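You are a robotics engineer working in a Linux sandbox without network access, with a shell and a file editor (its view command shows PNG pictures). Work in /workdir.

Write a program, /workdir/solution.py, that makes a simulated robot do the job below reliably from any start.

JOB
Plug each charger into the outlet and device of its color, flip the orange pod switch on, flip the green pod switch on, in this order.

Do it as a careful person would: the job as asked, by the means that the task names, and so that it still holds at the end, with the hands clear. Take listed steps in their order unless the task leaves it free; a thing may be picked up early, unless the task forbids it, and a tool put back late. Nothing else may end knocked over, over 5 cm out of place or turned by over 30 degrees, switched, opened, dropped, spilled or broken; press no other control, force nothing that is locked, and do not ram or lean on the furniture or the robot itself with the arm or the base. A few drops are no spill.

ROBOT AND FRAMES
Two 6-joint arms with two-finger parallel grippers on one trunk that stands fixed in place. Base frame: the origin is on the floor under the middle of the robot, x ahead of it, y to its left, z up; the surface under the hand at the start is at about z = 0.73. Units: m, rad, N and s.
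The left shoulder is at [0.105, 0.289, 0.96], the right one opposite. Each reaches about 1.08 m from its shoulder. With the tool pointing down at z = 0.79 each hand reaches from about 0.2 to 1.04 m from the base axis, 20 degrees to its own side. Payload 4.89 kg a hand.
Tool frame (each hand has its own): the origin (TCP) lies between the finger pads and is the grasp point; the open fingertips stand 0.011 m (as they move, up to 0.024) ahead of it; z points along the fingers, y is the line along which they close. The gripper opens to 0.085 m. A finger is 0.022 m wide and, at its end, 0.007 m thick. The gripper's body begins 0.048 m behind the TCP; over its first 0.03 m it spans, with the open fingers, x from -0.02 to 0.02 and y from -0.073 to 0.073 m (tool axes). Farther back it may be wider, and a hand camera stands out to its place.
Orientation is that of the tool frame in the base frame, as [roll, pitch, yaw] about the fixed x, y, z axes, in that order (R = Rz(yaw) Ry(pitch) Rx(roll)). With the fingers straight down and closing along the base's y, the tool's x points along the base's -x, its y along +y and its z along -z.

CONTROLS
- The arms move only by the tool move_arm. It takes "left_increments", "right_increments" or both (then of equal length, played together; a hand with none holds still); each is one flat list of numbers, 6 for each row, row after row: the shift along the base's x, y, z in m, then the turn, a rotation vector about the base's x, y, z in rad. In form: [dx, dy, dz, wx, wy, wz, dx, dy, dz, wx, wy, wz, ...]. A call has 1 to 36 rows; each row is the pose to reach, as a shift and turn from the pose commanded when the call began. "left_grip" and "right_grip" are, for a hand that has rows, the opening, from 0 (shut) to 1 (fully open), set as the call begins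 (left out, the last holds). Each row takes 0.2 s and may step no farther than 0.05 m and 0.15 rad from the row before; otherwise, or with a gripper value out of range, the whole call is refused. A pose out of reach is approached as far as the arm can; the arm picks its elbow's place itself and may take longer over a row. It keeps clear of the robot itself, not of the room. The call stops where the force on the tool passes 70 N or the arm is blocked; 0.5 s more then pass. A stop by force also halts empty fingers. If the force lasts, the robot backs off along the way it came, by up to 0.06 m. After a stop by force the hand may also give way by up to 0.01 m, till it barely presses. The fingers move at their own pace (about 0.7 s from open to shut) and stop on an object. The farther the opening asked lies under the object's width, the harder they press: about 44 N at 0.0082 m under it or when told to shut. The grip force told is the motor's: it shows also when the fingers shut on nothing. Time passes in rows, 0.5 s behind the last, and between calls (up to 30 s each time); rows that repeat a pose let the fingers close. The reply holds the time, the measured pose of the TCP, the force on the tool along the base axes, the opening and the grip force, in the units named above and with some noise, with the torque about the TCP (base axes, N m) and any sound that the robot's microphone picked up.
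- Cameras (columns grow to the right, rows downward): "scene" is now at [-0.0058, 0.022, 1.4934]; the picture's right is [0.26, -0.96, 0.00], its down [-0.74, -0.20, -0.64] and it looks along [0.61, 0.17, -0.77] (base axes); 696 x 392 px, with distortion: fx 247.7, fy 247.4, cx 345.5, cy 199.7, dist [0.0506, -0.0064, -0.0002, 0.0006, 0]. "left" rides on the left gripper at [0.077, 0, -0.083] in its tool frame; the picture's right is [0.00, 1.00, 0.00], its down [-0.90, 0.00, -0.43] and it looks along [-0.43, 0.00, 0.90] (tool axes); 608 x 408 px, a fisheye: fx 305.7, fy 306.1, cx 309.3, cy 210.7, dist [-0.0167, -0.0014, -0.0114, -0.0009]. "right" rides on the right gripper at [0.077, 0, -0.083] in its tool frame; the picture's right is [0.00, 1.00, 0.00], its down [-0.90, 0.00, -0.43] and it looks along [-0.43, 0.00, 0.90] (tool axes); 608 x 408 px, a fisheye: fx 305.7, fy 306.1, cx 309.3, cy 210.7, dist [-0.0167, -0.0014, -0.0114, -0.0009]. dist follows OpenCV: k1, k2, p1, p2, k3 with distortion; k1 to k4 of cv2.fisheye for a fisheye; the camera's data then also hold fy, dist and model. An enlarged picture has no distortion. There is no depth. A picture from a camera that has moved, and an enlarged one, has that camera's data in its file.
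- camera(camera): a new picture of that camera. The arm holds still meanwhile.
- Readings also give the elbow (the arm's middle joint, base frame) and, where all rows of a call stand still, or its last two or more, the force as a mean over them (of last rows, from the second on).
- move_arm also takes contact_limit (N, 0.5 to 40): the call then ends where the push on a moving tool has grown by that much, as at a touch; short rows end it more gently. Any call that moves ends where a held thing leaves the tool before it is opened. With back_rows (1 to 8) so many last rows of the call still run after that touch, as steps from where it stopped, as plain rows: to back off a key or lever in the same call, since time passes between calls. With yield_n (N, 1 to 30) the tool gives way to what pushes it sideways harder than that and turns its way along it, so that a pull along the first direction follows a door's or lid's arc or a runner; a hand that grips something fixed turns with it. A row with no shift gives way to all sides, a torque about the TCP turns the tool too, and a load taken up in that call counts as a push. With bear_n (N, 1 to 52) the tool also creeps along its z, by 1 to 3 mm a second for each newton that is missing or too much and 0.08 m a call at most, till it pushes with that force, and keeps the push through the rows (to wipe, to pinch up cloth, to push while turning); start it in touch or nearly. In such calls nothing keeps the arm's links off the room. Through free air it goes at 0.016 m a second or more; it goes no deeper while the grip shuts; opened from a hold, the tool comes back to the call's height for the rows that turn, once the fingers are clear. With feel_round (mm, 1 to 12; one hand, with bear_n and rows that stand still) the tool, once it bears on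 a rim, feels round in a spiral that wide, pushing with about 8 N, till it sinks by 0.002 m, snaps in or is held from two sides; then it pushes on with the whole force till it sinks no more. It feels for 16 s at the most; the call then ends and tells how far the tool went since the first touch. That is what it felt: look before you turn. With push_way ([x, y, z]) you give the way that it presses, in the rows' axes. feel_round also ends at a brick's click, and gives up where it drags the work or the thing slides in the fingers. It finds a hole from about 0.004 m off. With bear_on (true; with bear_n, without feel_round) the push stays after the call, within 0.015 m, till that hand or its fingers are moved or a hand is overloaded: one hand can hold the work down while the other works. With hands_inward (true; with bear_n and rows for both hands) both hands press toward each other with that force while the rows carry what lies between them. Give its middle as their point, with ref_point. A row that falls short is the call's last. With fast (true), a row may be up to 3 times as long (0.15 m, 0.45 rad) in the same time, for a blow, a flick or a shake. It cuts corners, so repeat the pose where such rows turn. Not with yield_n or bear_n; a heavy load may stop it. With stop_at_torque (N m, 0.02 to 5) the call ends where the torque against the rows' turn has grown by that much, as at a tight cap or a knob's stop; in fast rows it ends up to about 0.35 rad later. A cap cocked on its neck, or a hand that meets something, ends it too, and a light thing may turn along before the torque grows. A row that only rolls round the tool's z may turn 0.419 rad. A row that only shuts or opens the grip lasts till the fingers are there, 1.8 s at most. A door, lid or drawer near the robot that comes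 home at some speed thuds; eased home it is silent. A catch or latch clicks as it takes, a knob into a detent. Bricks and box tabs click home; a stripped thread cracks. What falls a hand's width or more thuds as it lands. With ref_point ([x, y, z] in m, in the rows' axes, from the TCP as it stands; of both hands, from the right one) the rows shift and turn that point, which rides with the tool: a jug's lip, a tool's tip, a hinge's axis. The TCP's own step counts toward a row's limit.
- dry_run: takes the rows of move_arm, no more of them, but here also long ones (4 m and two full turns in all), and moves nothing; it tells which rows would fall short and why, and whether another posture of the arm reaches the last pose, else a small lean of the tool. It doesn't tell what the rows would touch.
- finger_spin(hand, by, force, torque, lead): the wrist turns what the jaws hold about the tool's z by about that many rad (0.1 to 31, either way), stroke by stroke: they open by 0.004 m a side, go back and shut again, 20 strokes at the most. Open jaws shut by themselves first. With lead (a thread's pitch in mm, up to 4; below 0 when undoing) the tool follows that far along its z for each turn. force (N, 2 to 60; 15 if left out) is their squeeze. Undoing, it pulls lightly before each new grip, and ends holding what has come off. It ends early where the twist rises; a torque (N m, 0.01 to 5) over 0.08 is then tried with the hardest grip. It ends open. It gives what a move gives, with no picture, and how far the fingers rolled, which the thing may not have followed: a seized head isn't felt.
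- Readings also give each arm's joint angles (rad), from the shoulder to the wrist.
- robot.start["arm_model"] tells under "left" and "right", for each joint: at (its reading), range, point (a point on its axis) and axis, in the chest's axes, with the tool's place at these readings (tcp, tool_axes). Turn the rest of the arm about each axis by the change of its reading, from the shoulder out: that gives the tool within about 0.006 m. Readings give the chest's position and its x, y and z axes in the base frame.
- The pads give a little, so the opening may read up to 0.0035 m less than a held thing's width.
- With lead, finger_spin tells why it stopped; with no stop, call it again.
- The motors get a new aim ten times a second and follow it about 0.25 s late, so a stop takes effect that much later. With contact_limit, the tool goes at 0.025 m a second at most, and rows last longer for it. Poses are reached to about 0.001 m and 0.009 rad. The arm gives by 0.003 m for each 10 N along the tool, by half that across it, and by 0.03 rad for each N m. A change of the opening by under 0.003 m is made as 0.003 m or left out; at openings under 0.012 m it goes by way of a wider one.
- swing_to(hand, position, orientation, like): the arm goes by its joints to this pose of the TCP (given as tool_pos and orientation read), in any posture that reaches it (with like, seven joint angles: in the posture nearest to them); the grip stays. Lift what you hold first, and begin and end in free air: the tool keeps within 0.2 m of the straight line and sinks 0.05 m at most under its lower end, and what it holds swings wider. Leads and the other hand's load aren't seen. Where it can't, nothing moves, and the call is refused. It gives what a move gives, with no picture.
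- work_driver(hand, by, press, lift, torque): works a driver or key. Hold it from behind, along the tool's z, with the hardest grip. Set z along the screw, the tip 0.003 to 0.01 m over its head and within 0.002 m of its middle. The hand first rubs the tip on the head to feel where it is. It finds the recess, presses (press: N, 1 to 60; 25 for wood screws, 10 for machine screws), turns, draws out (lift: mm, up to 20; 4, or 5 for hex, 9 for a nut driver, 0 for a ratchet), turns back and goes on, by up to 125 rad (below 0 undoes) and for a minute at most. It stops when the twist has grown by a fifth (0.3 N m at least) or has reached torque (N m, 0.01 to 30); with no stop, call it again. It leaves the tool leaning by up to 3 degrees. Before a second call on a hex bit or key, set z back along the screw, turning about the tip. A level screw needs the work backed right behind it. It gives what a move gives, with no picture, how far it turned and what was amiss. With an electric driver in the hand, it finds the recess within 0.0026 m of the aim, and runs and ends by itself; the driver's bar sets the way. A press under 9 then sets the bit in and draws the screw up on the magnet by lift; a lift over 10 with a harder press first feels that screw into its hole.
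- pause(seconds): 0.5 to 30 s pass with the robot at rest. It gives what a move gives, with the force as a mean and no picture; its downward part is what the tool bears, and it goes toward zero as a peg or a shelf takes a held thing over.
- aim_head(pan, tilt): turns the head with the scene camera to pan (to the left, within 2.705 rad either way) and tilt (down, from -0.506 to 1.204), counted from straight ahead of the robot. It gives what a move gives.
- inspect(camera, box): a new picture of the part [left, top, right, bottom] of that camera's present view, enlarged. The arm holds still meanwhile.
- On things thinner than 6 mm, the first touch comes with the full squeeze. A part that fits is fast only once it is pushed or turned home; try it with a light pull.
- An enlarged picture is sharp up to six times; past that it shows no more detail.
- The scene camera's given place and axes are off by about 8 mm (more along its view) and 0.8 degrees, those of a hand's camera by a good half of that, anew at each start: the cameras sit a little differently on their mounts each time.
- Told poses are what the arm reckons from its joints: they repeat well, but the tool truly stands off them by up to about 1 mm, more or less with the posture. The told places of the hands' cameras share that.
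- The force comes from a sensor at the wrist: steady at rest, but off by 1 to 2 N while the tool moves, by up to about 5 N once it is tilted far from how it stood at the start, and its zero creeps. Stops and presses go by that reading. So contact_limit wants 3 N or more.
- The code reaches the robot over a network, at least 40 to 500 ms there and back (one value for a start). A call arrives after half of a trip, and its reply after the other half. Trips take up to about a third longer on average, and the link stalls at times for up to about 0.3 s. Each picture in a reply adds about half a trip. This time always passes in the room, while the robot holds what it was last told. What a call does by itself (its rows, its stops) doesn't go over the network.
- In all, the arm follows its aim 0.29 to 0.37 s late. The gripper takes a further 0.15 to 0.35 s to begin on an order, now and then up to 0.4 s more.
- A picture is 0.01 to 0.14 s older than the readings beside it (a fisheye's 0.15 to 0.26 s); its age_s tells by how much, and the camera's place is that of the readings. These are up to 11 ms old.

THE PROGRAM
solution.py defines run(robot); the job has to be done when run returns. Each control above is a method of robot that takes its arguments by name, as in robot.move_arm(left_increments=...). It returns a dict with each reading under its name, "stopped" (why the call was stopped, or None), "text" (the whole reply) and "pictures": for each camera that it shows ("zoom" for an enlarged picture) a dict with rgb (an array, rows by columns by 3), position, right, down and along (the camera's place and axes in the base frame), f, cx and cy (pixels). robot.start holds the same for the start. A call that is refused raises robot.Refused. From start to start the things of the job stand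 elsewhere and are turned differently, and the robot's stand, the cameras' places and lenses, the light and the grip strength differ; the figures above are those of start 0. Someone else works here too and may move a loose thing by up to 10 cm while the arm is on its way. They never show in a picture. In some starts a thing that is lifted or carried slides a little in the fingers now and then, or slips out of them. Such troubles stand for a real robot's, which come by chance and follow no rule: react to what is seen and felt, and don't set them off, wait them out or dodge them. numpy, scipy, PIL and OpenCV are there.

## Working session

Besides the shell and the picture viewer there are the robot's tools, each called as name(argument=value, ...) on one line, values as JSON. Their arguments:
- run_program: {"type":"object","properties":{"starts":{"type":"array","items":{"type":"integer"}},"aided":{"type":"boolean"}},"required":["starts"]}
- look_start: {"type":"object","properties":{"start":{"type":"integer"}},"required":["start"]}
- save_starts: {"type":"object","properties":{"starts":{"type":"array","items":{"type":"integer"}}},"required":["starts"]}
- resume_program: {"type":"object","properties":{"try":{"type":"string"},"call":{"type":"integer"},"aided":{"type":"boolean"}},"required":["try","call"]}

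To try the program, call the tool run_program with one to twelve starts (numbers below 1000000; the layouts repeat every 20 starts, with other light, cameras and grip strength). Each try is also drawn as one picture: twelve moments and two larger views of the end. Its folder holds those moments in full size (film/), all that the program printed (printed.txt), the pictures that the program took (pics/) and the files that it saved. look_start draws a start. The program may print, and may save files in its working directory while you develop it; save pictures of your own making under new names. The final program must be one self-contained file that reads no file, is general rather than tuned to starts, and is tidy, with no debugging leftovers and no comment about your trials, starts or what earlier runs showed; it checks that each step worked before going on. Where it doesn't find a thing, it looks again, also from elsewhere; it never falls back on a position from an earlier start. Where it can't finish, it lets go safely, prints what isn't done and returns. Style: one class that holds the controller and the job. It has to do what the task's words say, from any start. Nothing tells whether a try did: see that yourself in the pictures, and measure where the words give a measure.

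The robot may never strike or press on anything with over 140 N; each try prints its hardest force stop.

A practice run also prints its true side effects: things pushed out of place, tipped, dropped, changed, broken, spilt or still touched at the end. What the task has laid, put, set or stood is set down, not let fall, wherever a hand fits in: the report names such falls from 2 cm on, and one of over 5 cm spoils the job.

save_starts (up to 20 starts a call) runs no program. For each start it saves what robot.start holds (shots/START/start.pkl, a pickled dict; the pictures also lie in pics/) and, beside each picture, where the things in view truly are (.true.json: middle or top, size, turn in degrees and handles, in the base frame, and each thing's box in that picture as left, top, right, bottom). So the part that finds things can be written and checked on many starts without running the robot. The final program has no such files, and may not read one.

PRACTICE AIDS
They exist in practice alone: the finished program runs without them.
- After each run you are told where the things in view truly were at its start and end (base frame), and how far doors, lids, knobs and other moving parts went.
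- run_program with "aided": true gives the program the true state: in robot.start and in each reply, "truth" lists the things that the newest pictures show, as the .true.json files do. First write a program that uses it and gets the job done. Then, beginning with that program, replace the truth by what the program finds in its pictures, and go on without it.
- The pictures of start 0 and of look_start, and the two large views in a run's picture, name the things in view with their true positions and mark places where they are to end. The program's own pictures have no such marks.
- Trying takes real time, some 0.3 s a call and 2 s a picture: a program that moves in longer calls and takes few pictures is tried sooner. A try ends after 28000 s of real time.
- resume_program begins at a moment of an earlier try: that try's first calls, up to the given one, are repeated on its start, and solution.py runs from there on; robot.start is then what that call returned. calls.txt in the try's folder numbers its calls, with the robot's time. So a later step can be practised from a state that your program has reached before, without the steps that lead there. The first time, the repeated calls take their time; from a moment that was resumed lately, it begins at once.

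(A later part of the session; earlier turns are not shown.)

View /workdir/v/a.png

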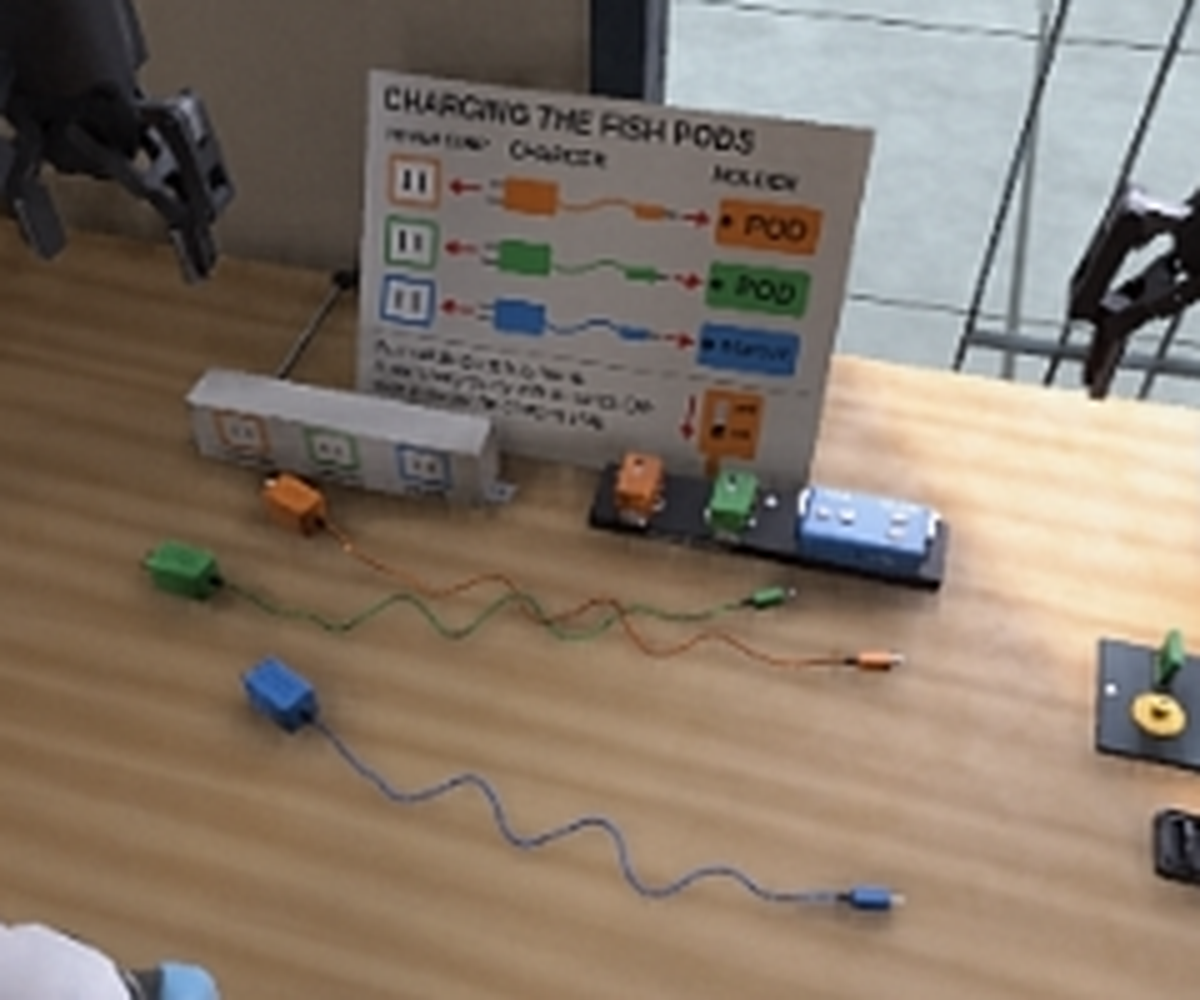

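View /workdir/v/scene_0.png

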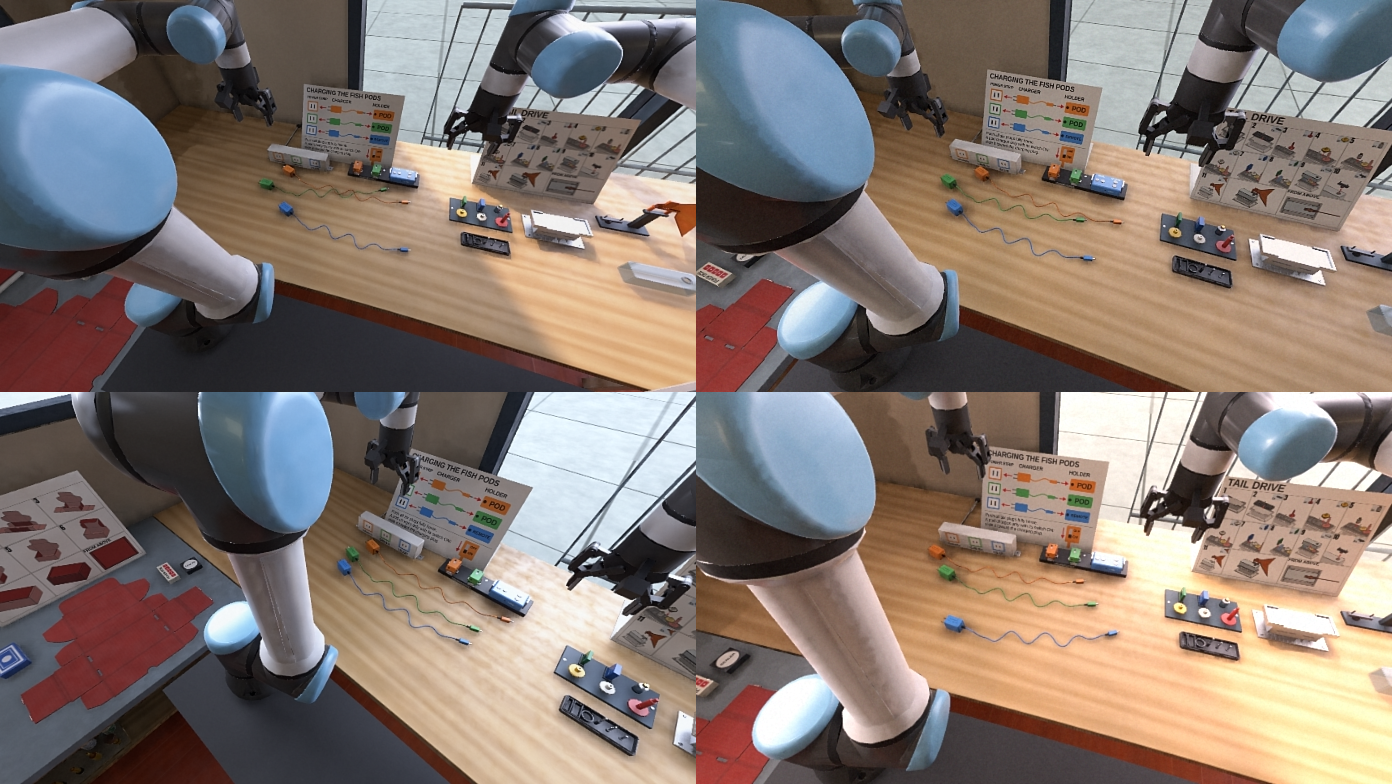

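View /workdir/v/scene_4.png

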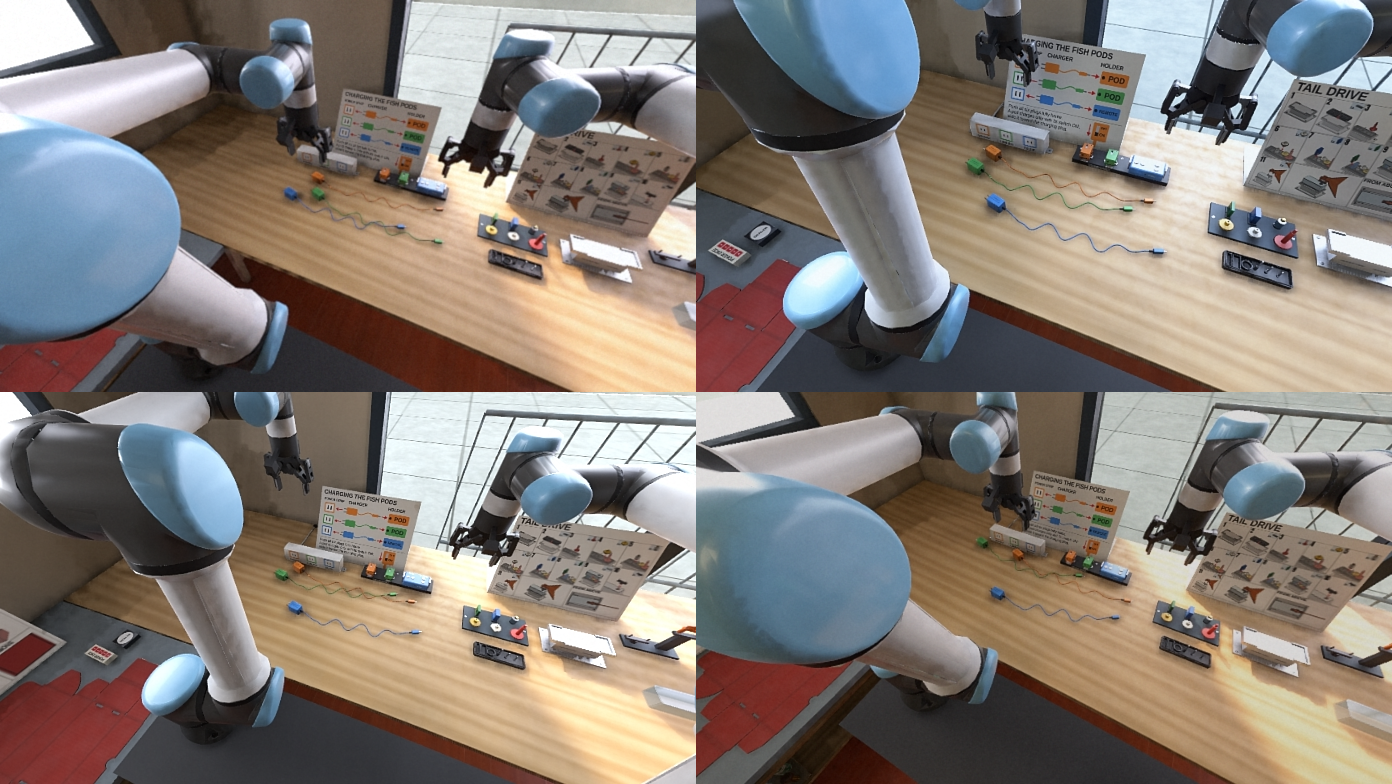

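View /workdir/v/left_8.png

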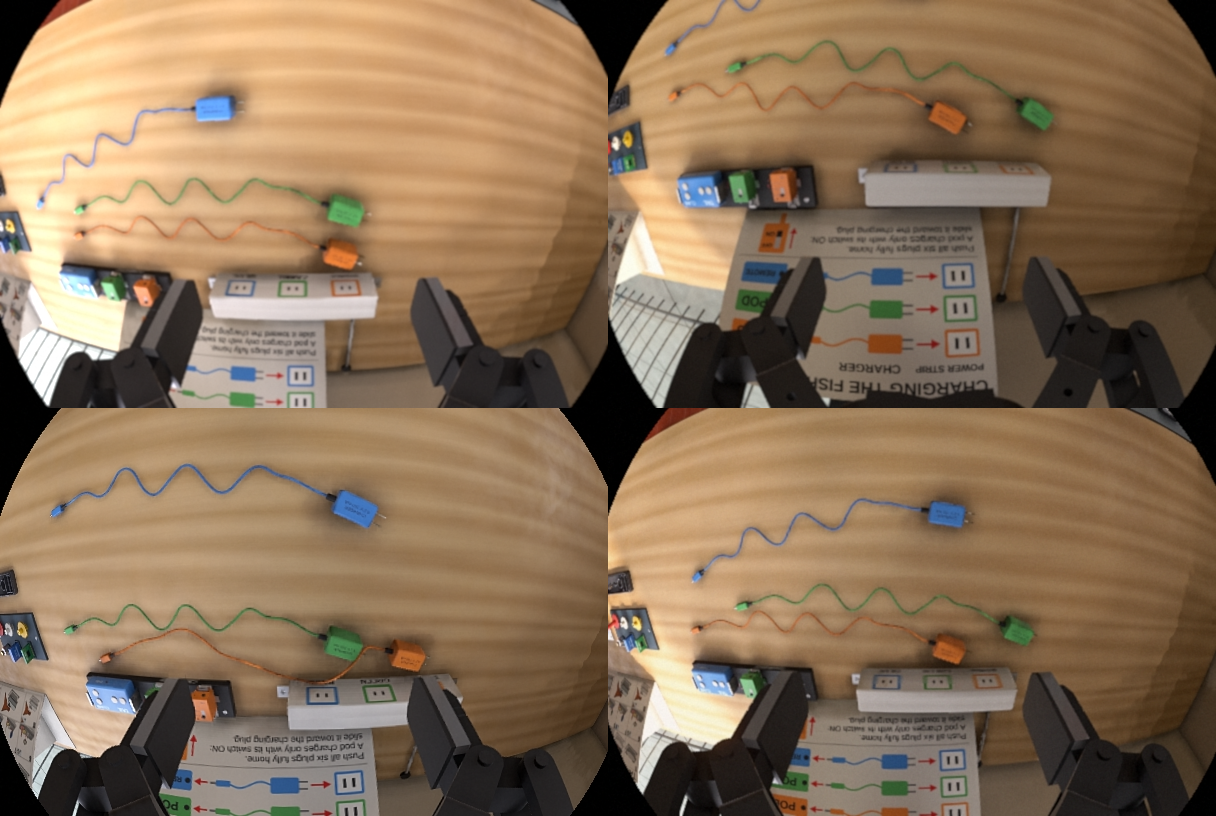

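```bash
cd /workdir; mkdir -p dev; cat > dev/geo.py <<'E'
import numpy as np, json, cv2, pickle
from PIL import Image
def load(path):
    c=json.load(open(path.replace('.png','.json')))
    for k in ('position','right','down','along','dist'):
        if k in c: c[k]=np.array(c[k],float)
    c['rgb']=np.array(Image.open(path).convert('RGB'))
    return c
def axes(c): return np.stack([c['right'],c['down'],c['along']],1)
def project(c,P):
    P=np.asarray(P,float); q=(P-c['position'])@axes(c)
    m=c.get('model'); fy=c.get('fy',c['f'])
    if m=='fisheye':
        r=np.hypot(q[...,0],q[...,1])+1e-12; th=np.arctan2(r,q[...,2]); k=c['dist']
        d=th*(1+k[0]*th**2+k[1]*th**4+k[2]*th**6+k[3]*th**8)
        x=q[...,0]/r*d; y=q[...,1]/r*d
    else:
        x=q[...,0]/q[...,2]; y=q[...,1]/q[...,2]
        if m=='radial':
            k1,k2,p1,p2,k3=c['dist']; r2=x*x+y*y; s=1+k1*r2+k2*r2**2+k3*r2**3
            x,y=x*s+2*p1*x*y+p2*(r2+2*x*x), y*s+p1*(r2+2*y*y)+2*p2*x*y
    return np.stack([c['f']*x+c['cx'],fy*y+c['cy']],-1)
def ray(c,uv):
    uv=np.asarray(uv,float); fy=c.get('fy',c['f']); m=c.get('model')
    x=(uv[...,0]-c['cx'])/c['f']; y=(uv[...,1]-c['cy'])/fy
    if m=='fisheye':
        d=np.hypot(x,y)+1e-12; th=d.copy(); k=c['dist']
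        for _ in range(12): th=d/(1+k[0]*th**2+k[1]*th**4+k[2]*th**6+k[3]*th**8)
        v=np.stack([x/d*np.sin(th),y/d*np.sin(th),np.cos(th)],-1)
    else:
        if m=='radial':
            k1,k2,p1,p2,k3=c['dist']; x0,y0=x.copy(),y.copy()
            for _ in range(20):
                r2=x*x+y*y; s=1+k1*r2+k2*r2**2+k3*r2**3
                x,y=(x0-2*p1*x*y-p2*(r2+2*x*x))/s,(y0-p1*(r2+2*y*y)-2*p2*x*y)/s
        v=np.stack([x,y,np.ones_like(x)],-1); v/=np.linalg.norm(v,axis=-1,keepdims=True)
    return v@axes(c).T
def onz(c,uv,z):
    d=ray(c,uv); t=(z-c['position'][2])/d[...,2]
    return c['position']+d*t[...,None]
def tri(obs):
    A=np.zeros((3,3));b=np.zeros(3)
    for c,uv in obs:
        d=ray(c,uv); M=np.eye(3)-np.outer(d,d); A+=M; b+=M@c['position']
    p=np.linalg.solve(A,b)
    return p,[np.round(project(c,p)-uv,1) for c,uv in obs]
def ortho(c,x0,x1,y0,y1,z,res):
    xs=np.arange(x1,x0,-res); ys=np.arange(y1,y0,-res)
    X,Y=np.meshgrid(xs,ys,indexing='ij'); uv=project(c,np.stack([X,Y,np.full_like(X,z)],-1)).astype(np.float32)
    return cv2.remap(c['rgb'],uv[...,0],uv[...,1],cv2.INTER_CUBIC)
E
cd dev; python3 - <<'E'
from geo import *
ims=[]
for i in range(20):
    c=load(f'../shots/{i}/pics/000_scene.png')
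    o=ortho(c,0.35,1.05,-0.25,0.8,0.745,0.002)
    for x in np.arange(0.4,1.05,0.1): cv2.line(o,(0,int((1.05-x)/0.002)),(12,int((1.05-x)/0.002)),(255,0,0),1)
    for y in np.arange(-0.2,0.8,0.1): cv2.line(o,(int((0.8-y)/0.002),0),(int((0.8-y)/0.002),12),(255,0,0),1)
    cv2.putText(o,str(i),(20,340),0,0.8,(255,255,0),2)
    ims.append(o)
for g in range(2):
    sub=ims[g*10:g*10+10]+[ims[0]*0]*2
    Image.fromarray(np.vstack([np.hstack(sub[r*3:r*3+3]) for r in range(4)])).save(f'../v/ortho{g}.png')
E
```

```text
(no output)
```

View /workdir/v/ortho0.png

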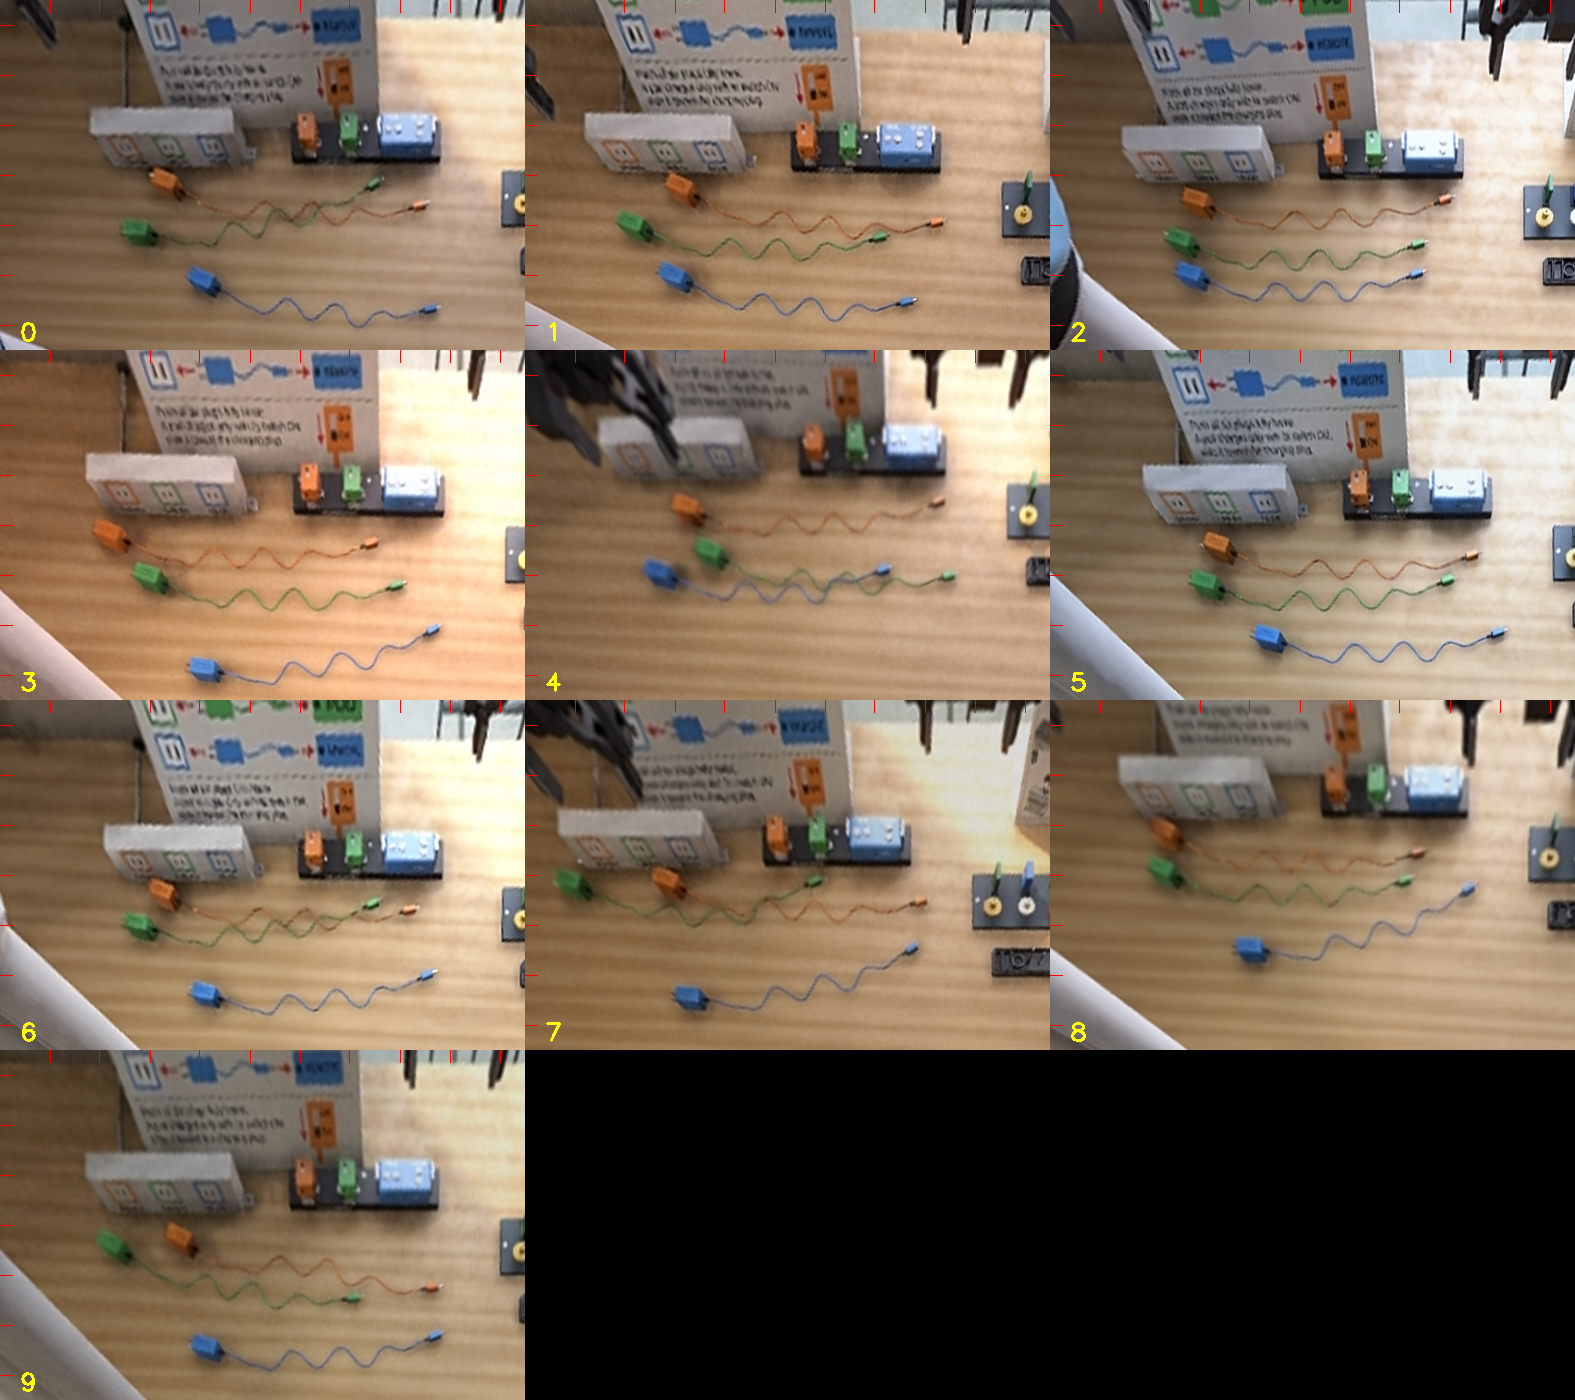

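View /workdir/v/ortho1.png

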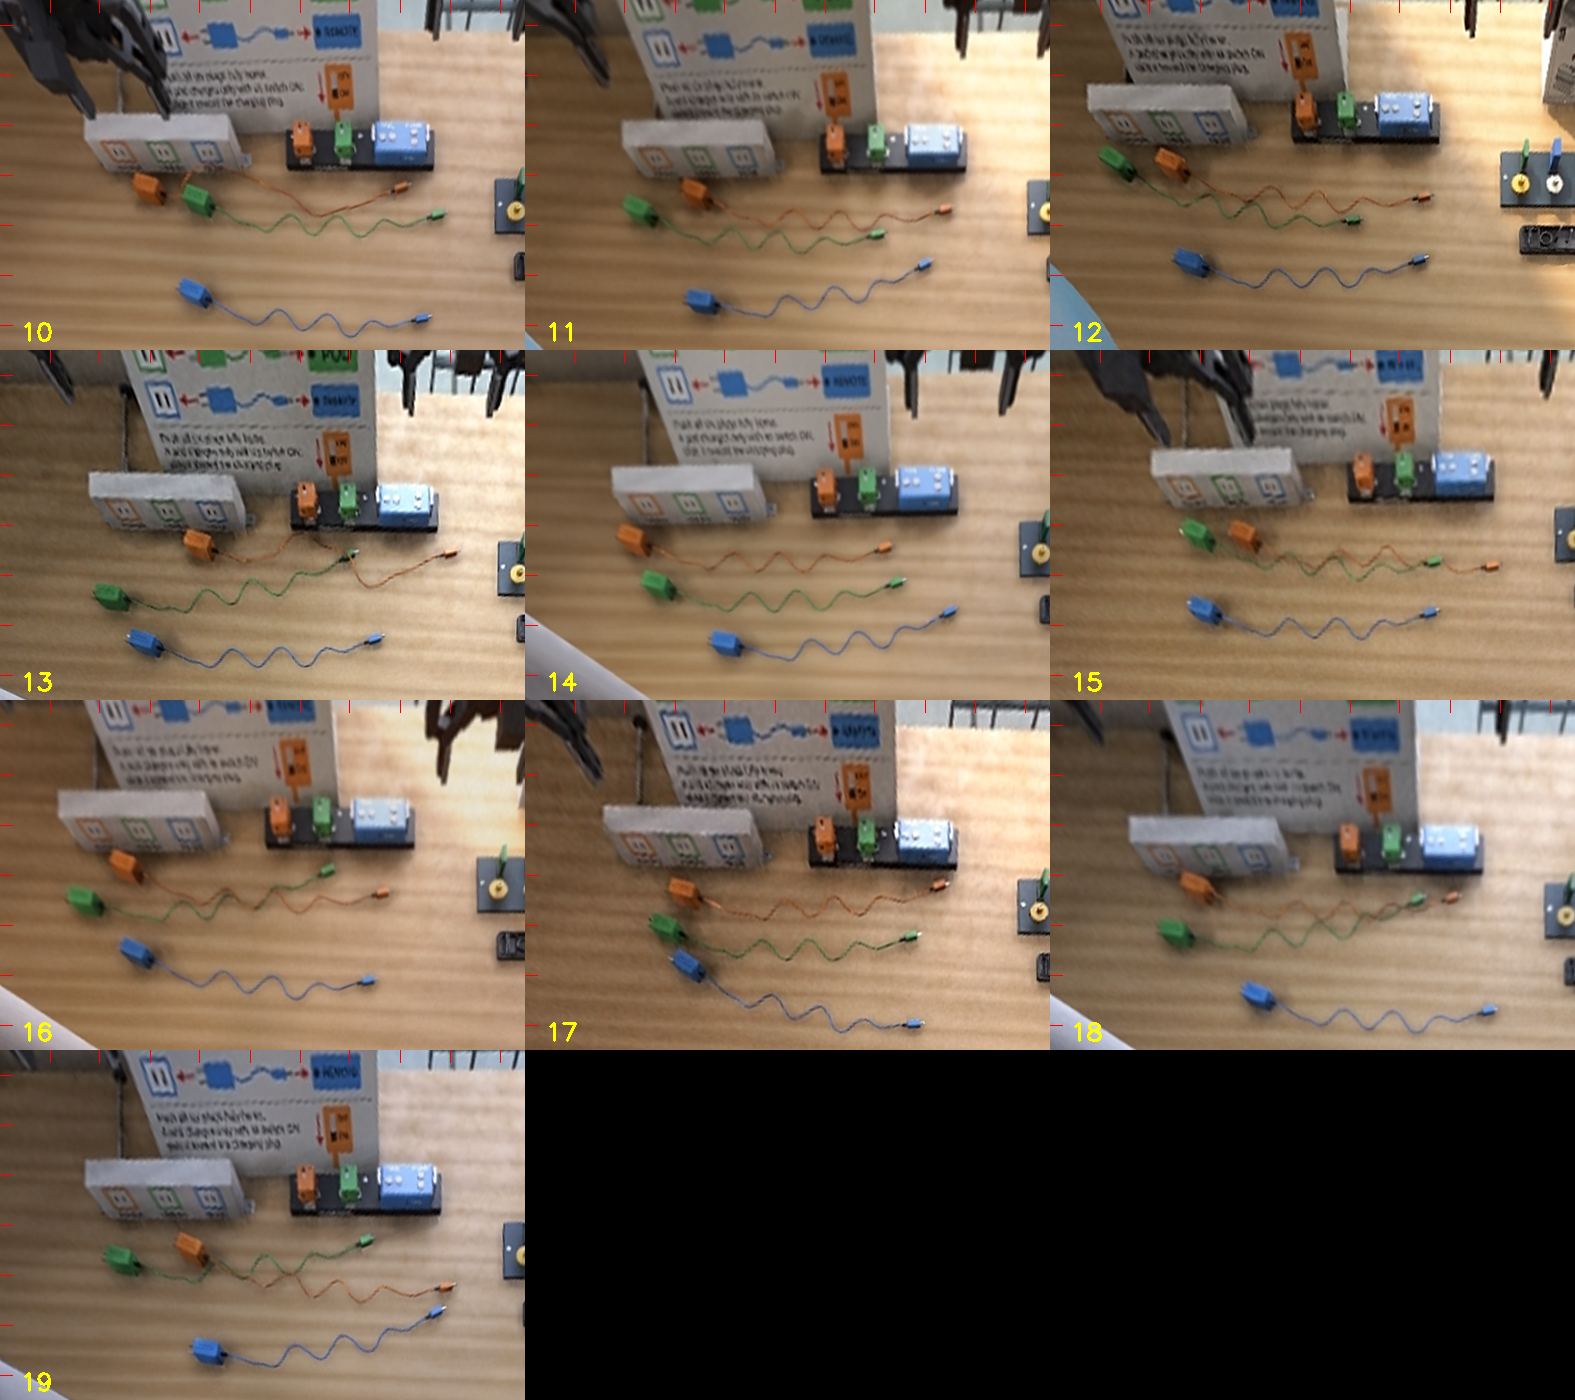

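```bash
cd /workdir; cat > dev/base.py <<'E'
import numpy as np, pickle
from scipy.spatial.transform import Rotation as Rot
def down(yaw=0.0,pitch=0.0):
    # fingers down, camera behind; yaw about z, pitch leans the fingers forward
    return Rot.from_euler('z',yaw)*Rot.from_euler('y',-pitch)*Rot.from_matrix(np.diag([-1.,1,-1]))
class B:
    def __init__(s,robot):
        s.r=robot; s.last=robot.start; s.cmd={}
        for h in ('left','right'): s.sync(h)
    def pose(s,h): return np.array(s.last[h+'_tool_pos']),Rot.from_euler('xyz',s.last[h+'_orientation'])
    def sync(s,h): s.cmd[h]=s.pose(h)
    def go(s,h,p=None,R=None,step=0.04,astep=0.12,hold=0,grip=None,**kw):
        p0,R0=s.cmd[h]; p=p0 if p is None else np.array(p,float); R=R0 if R is None else R
        w=(R*R0.inv()).as_rotvec(); d=p-p0
        n=max(1,int(np.ceil(max(np.linalg.norm(d)/step,np.linalg.norm(w)/astep))))
        rows=[np.r_[d,w]*min(1,(i+1)/n) for i in range(n+hold)]
        a={h+'_increments':[float(x) for x in np.concatenate(rows)]}
        if grip is not None: a[h+'_grip']=grip
        s.last=s.r.move_arm(**a,**kw)
        s.cmd[h]=(p,R)
        if s.last['stopped']: s.sync(h)
        print(h,'->',np.round(p,4),'at',s.last[h+'_tool_pos'],s.last[h+'_orientation'],'F',s.last[h+'_ft_force'],'T',s.last[h+'_ft_torque'],'w',s.last[h+'_gripper_width'],s.last['stopped'],list(s.last['pictures']))
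        return s.last
E
cat dev/base.py > solution.py; cat >> solution.py <<'E'
def run(robot):
    b=B(robot)
    r=b.go('left',[0.64,0.43,0.86],down(0,0)); print(r['text'])
    r=robot.camera(camera='left'); print(r['text']); print({k:v for k,v in r['pictures']['left'].items() if k!='rgb'})
    b.go('left',[0.66,0.43,0.83],down(0,0.6)); robot.camera(camera='left')
    r=robot.inspect(camera='left',box=[200,100,420,260]); print(r['text']); print({k:(v if k!='rgb' else v.shape) for k,v in r['pictures']['zoom'].items()})
    b.go('left',[0.60,0.45,0.95],down(0,0))
    b.go('right',[0.66,0.10,0.86],down(0,0)); robot.camera(camera='right')
    b.go('right',[0.68,0.15,0.81],down(0,0.6)); robot.camera(camera='right')
    robot.inspect(camera='right',box=[200,100,420,260])
    b.go('right',[0.68,0.0,0.81],down(0,0.6)); robot.camera(camera='right')
    robot.inspect(camera='right',box=[200,100,420,260])
    b.go('right',[0.68,0.14,0.87],down(0,0.0))
    b.go('right',[0.75,0.14,0.87],down(0,0.0)); robot.camera(camera='right')
    robot.inspect(camera='right',box=[200,100,420,260])
    b.go('right',[0.45,-0.06,0.85],down(0,0.0))
    b.go('right',[0.45,-0.06,0.79],down(0,0.0)); robot.camera(camera='right')
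    robot.inspect(camera='right',box=[230,150,390,260])
    b.go('left',[0.49,0.40,0.83],down(0,0.0)); robot.camera(camera='left')
    robot.inspect(camera='left',box=[200,100,420,260])
    robot.inspect(camera='scene',box=[260,70,430,200])
E
```

```text
(no output)
```

run_program(starts=[0], aided=true)

```text
start 0: the program ran to its end; ended at 23 s after 26 calls; force stops 0; side effects: none; picture: runs/002_start0/film.png
truly, at the start (base frame, m): orange charger lead middle [0.627, 0.211, 0.734]; orange charger middle [0.668, 0.468, 0.747], turned -22.0 degrees; orange charger plug middle [0.634, -0.037, 0.736], turned -166.0 degrees; green charger lead middle [0.603, 0.278, 0.733]; green charger middle [0.573, 0.525, 0.747], turned -6.0 degrees; green charger plug middle [0.678, 0.054, 0.736], turned -150.0 degrees; blue charger lead middle [0.426, 0.165, 0.733]; blue charger middle [0.476, 0.396, 0.747], turned -24.0 degrees; blue charger plug middle [0.427, -0.06, 0.736], turned -168.0 degrees; yellow gear middle [0.624, -0.242, 0.752], turned -90.0 degrees; receiver module middle [0.678, -0.25, 0.755], turned -90.0 degrees; white gear middle [0.624, -0.31, 0.752], turned -90.0 degrees; drive housing middle [0.525, -0.32, 0.751], turned -90.0 degrees; battery pack middle [0.678, -0.31, 0.756], turned -90.0 degrees; red shaft gear middle [0.624, -0.378, 0.77], turned -90.0 degrees; drive motor middle [0.678, -0.37, 0.755], turned -90.0 degrees
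truly, at the end (base frame, m): orange charger lead middle [0.627, 0.211, 0.734]; orange charger middle [0.668, 0.468, 0.747], turned -22.0 degrees; orange charger plug middle [0.634, -0.037, 0.736], turned -166.0 degrees; green charger lead middle [0.603, 0.278, 0.733]; green charger middle [0.573, 0.525, 0.747], turned -6.0 degrees; green charger plug middle [0.678, 0.054, 0.736], turned -150.0 degrees; blue charger lead middle [0.426, 0.165, 0.733]; blue charger middle [0.476, 0.396, 0.747], turned -24.0 degrees; blue charger plug middle [0.427, -0.06, 0.736], turned -168.0 degrees; orange pod switch middle [0.754, 0.182, 0.789], slid to -0.0 (shut 0.0, open 0.006); yellow gear middle [0.624, -0.242, 0.752], turned -90.0 degrees; drive housing middle [0.525, -0.32, 0.751], turned -90.0 degrees; receiver module middle [0.678, -0.25, 0.755], turned -90.0 degrees; red shaft gear middle [0.624, -0.378, 0.77], turned -90.0 degrees; charging chart middle [0.892, 0.255, 0.863], turned -88.0 degrees
truly, parts that move: orange pod switch slides from 0 (shut) to 6 (open) mm: -0 at the start, -0 to -0 on the way, -0 at the end; green pod switch slides from 0 (shut) to 6 (open) mm: -0 at the start, -0 to -0 on the way, -0 at the end
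1.3529]
right_tool_pos: [0.542, -0.1431, 1.1003]
right_orientation: [3.14, 0.002, 3.14]
right_ft_force: [0.1, -0.3, 0.3]
right_ft_torque: [0.04, 0.01, -0.01]
right_gripper_width: 0.0852
right_grasp_force: 0.2
right_joint angles: [0.278, 0.115, 0.0, 1.557, 1.674, 1.571, 0.279]
right_elbow: [0.1049, -0.4, 1.382]
left joints allow a turn about the tool's z of: [2.793, -3.316]
chest position: [0.0002, 0.0001, 0.96]
chest axes: [[1.0, -0.0001, -0.0001], [0.0001, 1.0, 0.0], [0.0001, 0.0, 1.0]]
head pan, tilt: [0.269, 0.881]
taken
{'position': array([0.5629, 0.4299, 0.9426]), 'right': array([0.0026, 1.    , 0.0018]), 'down': array([ 0.9028, -0.0031,  0.43  ]), 'along': array([ 4.300e-01,  5.000e-04, -9.028e-01]), 'f': 305.7, 'cx': 309.3, 'cy': 210.7, 'fy': 306.1, 'dist': array([-0.0167, -0.0014, -0.0114, -0.0009]), 'model': 'fisheye', 'age_s': 0.185}
left -> [0.66 0.43 0.83] at [0.6596, 0.4307, 0.8305] [3.142, 0.598, 3.141] F [-0.6, -0.2, 0.9] T [-0.01, 0.04, 0.02] w 0.0852 None []
2.51 times; it has an f, cx and cy of its own
{'position': array([0.5494, 0.4304, 0.855 ]), 'right': array([1.2e-03, 1.0e+00, 5.0e-04]), 'down': array([ 0.5029, -0.001 ,  0.8644]), 'along': array([ 8.644e-01, -8.000e-04, -5.029e-01]), 'f': 765.8, 'cx': 301.6, 'cy': 391.2, 'age_s': 0.177, 'rgb': (608, 608, 3)}
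left -> [0.6  0.45 0.95] at [0.5997, 0.4497, 0.95] [-3.14, 0.004, -3.142] F [0.8, -0.7, -0.4] T [0.08, 0.11, 0.01] w 0.0852 None []
right -> [0.66 0.1  0.86] at [0.66, 0.1008, 0.8597] [-3.14, 0.0, 3.14] F [0.2, -0.3, 0.3] T [0.04, 0.01, 0.0] w 0.0852 None []
right -> [0.68 0.15 0.81] at [0.6799, 0.1506, 0.8103] [3.142, 0.602, 3.14] F [-0.6, -0.8, 0.2] T [0.07, -0.09, 0.06] w 0.0852 None []
right -> [0.68 0.   0.81] at [0.6796, -0.0004, 0.8103] [3.138, 0.604, -3.142] F [-0.2, -0.4, -0.2] T [0.02, -0.03, 0.03] w 0.0852 None []
right -> [0.68 0.14 0.87] at [0.6794, 0.1402, 0.8701] [-3.138, 0.004, 3.14] F [-0.1, -0.4, -0.3] T [0.07, -0.02, -0.01] w 0.0852 None []
right -> [0.75 0.14 0.87] at [0.7496, 0.1401, 0.8703] [3.141, 0.003, 3.14] F [-0.1, -0.2, 0.1] T [0.04, -0.03, -0.02] w 0.0852 None []
right -> [ 0.45 -0.06  0.85] at [0.45, -0.0603, 0.8502] [3.14, 0.007, 3.14] F [0.2, 0.1, 0.2] T [-0.01, 0.03, -0.01] w 0.0852 None []
right -> [ 0.45 -0.06  0.79] at [0.4505, -0.0599, 0.79] [-3.14, 0.003, 3.14] F [0.2, -0.1, 0.4] T [0.0, 0.03, -0.01] w 0.0852 None []
left -> [0.49 0.4  0.83] at [0.49, 0.3998, 0.8298] [3.14, 0.0, -3.142] F [0.1, 0.5, 0.2] T [-0.06, 0.02, 0.01] w 0.0852 None []
```

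```bash
cd /workdir; ls -R runs/002_start0; cat runs/002_start0/calls.txt; head -60 runs/002_start0/printed.txt; cat > dev/mont.py <<'E'
import sys
from PIL import Image, ImageDraw
def mont(files,out,cols=2,scale=1.0):
    ims=[Image.open(f).convert('RGB') for f in files]
    ims=[im.resize((int(im.width*scale),int(im.height*scale)),Image.LANCZOS) for im in ims]
    w=max(i.width for i in ims); h=max(i.height for i in ims); rows=(len(ims)+cols-1)//cols
    o=Image.new('RGB',(w*cols,h*rows))
    for k,(f,im) in enumerate(zip(files,ims)):
        ImageDraw.Draw(im).text((3,3),f.split('/')[-1],fill=(255,0,255)); o.paste(im,((k%cols)*w,(k//cols)*h))
    o.save(out)
if __name__=='__main__': mont(sys.argv[4:],sys.argv[1],int(sys.argv[2]),float(sys.argv[3]))
E
```

```text
runs/002_start0:
calls.txt
film
film.png
pics
printed.txt
solution.py

runs/002_start0/film:
00_0s.png
01_0s.png
02_6s.png
03_6s.png
04_11s.png
05_11s.png
06_16s.png
07_16s.png
08_23s.png
09_23s.png
10_23s.png
11_23s.png

runs/002_start0/pics:
000_left.json
000_left.png
000_right.json
000_right.png
000_scene.json
000_scene.png
002_left.json
002_left.png
004_left.json
004_left.png
005_zoom.json
005_zoom.png
009_right.json
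009_right.png
011_right.json
011_right.png
012_zoom.json
012_zoom.png
015_right.json
015_right.png
016_zoom.json
016_zoom.png
019_right.json
019_right.png
021_zoom.json
021_zoom.png
024_right.json
024_right.png
025_zoom.json
025_zoom.png
028_left.json
028_left.png
029_zoom.json
029_zoom.png
030_zoom.json
030_zoom.png
1 2.1 s move_arm
2 2.3 s camera
3 4.1 s move_arm
4 4.2 s camera
5 4.4 s inspect
6 6.3 s move_arm
7 9.1 s move_arm
8 9.2 s camera
9 11.0 s move_arm
10 11.1 s camera
11 11.3 s inspect
12 13.0 s move_arm
13 13.1 s camera
14 13.3 s inspect
15 15.1 s move_arm
16 16.3 s move_arm
17 16.4 s camera
18 16.6 s inspect
19 19.5 s move_arm
20 20.7 s move_arm
21 20.8 s camera
22 21.0 s inspect
23 22.8 s move_arm
24 22.9 s camera
25 23.1 s inspect
26 23.3 s inspect
left -> [0.64 0.43 0.86] at [0.6399, 0.4301, 0.86] [3.14, -0.002, 3.14] F [0.1, 0.1, 0.3] T [-0.02, 0.02, 0.0] w 0.0852 None []
t: 2.1
left_tool_pos: [0.6399, 0.4301, 0.86]
left_orientation: [3.14, -0.002, 3.14]
left_ft_force: [0.1, 0.1, 0.3]
left_ft_torque: [-0.02, 0.02, 0.0]
left_gripper_width: 0.0852
left_grasp_force: 0.1
left_joint angles: [-0.25, 0.393, 0.0, 1.869, 2.262, 1.573, -0.251]
left_elbow: [0.2198, 0.4528, 1.3529]
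right_tool_pos: [0.542, -0.1431, 1.1003]
right_orientation: [3.14, 0.002, 3.14]
right_ft_force: [0.1, -0.3, 0.3]
right_ft_torque: [0.04, 0.01, -0.01]
right_gripper_width: 0.0852
right_grasp_force: 0.2
right_joint angles: [0.278, 0.115, 0.0, 1.557, 1.674, 1.571, 0.279]
right_elbow: [0.1049, -0.4, 1.382]
left joints allow a turn about the tool's z of: [2.793, -3.316]
chest position: [0.0002, 0.0001, 0.96]
chest axes: [[1.0, -0.0001, -0.0001], [0.0001, 1.0, 0.0], [0.0001, 0.0, 1.0]]
head pan, tilt: [0.269, 0.881]
taken
{'position': array([0.5629, 0.4299, 0.9426]), 'right': array([0.0026, 1.    , 0.0018]), 'down': array([ 0.9028, -0.0031,  0.43  ]), 'along': array([ 4.300e-01,  5.000e-04, -9.028e-01]), 'f': 305.7, 'cx': 309.3, 'cy': 210.7, 'fy': 306.1, 'dist': array([-0.0167, -0.0014, -0.0114, -0.0009]), 'model': 'fisheye', 'age_s': 0.185}
left -> [0.66 0.43 0.83] at [0.6596, 0.4307, 0.8305] [3.142, 0.598, 3.141] F [-0.6, -0.2, 0.9] T [-0.01, 0.04, 0.02] w 0.0852 None []
2.51 times; it has an f, cx and cy of its own
{'position': array([0.5494, 0.4304, 0.855 ]), 'right': array([1.2e-03, 1.0e+00, 5.0e-04]), 'down': array([ 0.5029, -0.001 ,  0.8644]), 'along': array([ 8.644e-01, -8.000e-04, -5.029e-01]), 'f': 765.8, 'cx': 301.6, 'cy': 391.2, 'age_s': 0.177, 'rgb': (608, 608, 3)}
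left -> [0.6  0.45 0.95] at [0.5997, 0.4497, 0.95] [-3.14, 0.004, -3.142] F [0.8, -0.7, -0.4] T [0.08, 0.11, 0.01] w 0.0852 None []
right -> [0.66 0.1  0.86] at [0.66, 0.1008, 0.8597] [-3.14, 0.0, 3.14] F [0.2, -0.3, 0.3] T [0.04, 0.01, 0.0] w 0.0852 None []
right -> [0.68 0.15 0.81] at [0.6799, 0.1506, 0.8103] [3.142, 0.602, 3.14] F [-0.6, -0.8, 0.2] T [0.07, -0.09, 0.06] w 0.0852 None []
right -> [0.68 0.   0.81] at [0.6796, -0.0004, 0.8103] [3.138, 0.604, -3.142] F [-0.2, -0.4, -0.2] T [0.02, -0.03, 0.03] w 0.0852 None []
right -> [0.68 0.14 0.87] at [0.6794, 0.1402, 0.8701] [-3.138, 0.004, 3.14] F [-0.1, -0.4, -0.3] T [0.07, -0.02, -0.01] w 0.0852 None []
right -> [0.75 0.14 0.87] at [0.7496, 0.1401, 0.8703] [3.141, 0.003, 3.14] F [-0.1, -0.2, 0.1] T [0.04, -0.03, -0.02] w 0.0852 None []
right -> [ 0.45 -0.06  0.85] at [0.45, -0.0603, 0.8502] [3.14, 0.007, 3.14] F [0.2, 0.1, 0.2] T [-0.01, 0.03, -0.01] w 0.0852 None []
right -> [ 0.45 -0.06  0.79] at [0.4505, -0.0599, 0.79] [-3.14, 0.003, 3.14] F [0.2, -0.1, 0.4] T [0.0, 0.03, -0.01] w 0.0852 None []
left -> [0.49 0.4  0.83] at [0.49, 0.3998, 0.8298] [3.14, 0.0, -3.142] F [0.1, 0.5, 0.2] T [-0.06, 0.02, 0.01] w 0.0852 None []
```

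```bash
cd /workdir; P=runs/002_start0/pics; python3 dev/mont.py v/a.png 2 1.3 $P/002_left.png $P/004_left.png $P/009_right.png $P/011_right.png $P/015_right.png $P/019_right.png;  python3 dev/mont.py v/b.png 3 1 $P/005_zoom.png $P/012_zoom.png $P/016_zoom.png $P/021_zoom.png $P/025_zoom.png $P/029_zoom.png $P/030_zoom.png $P/024_right.png $P/028_left.png
```

```text
(no output)
```

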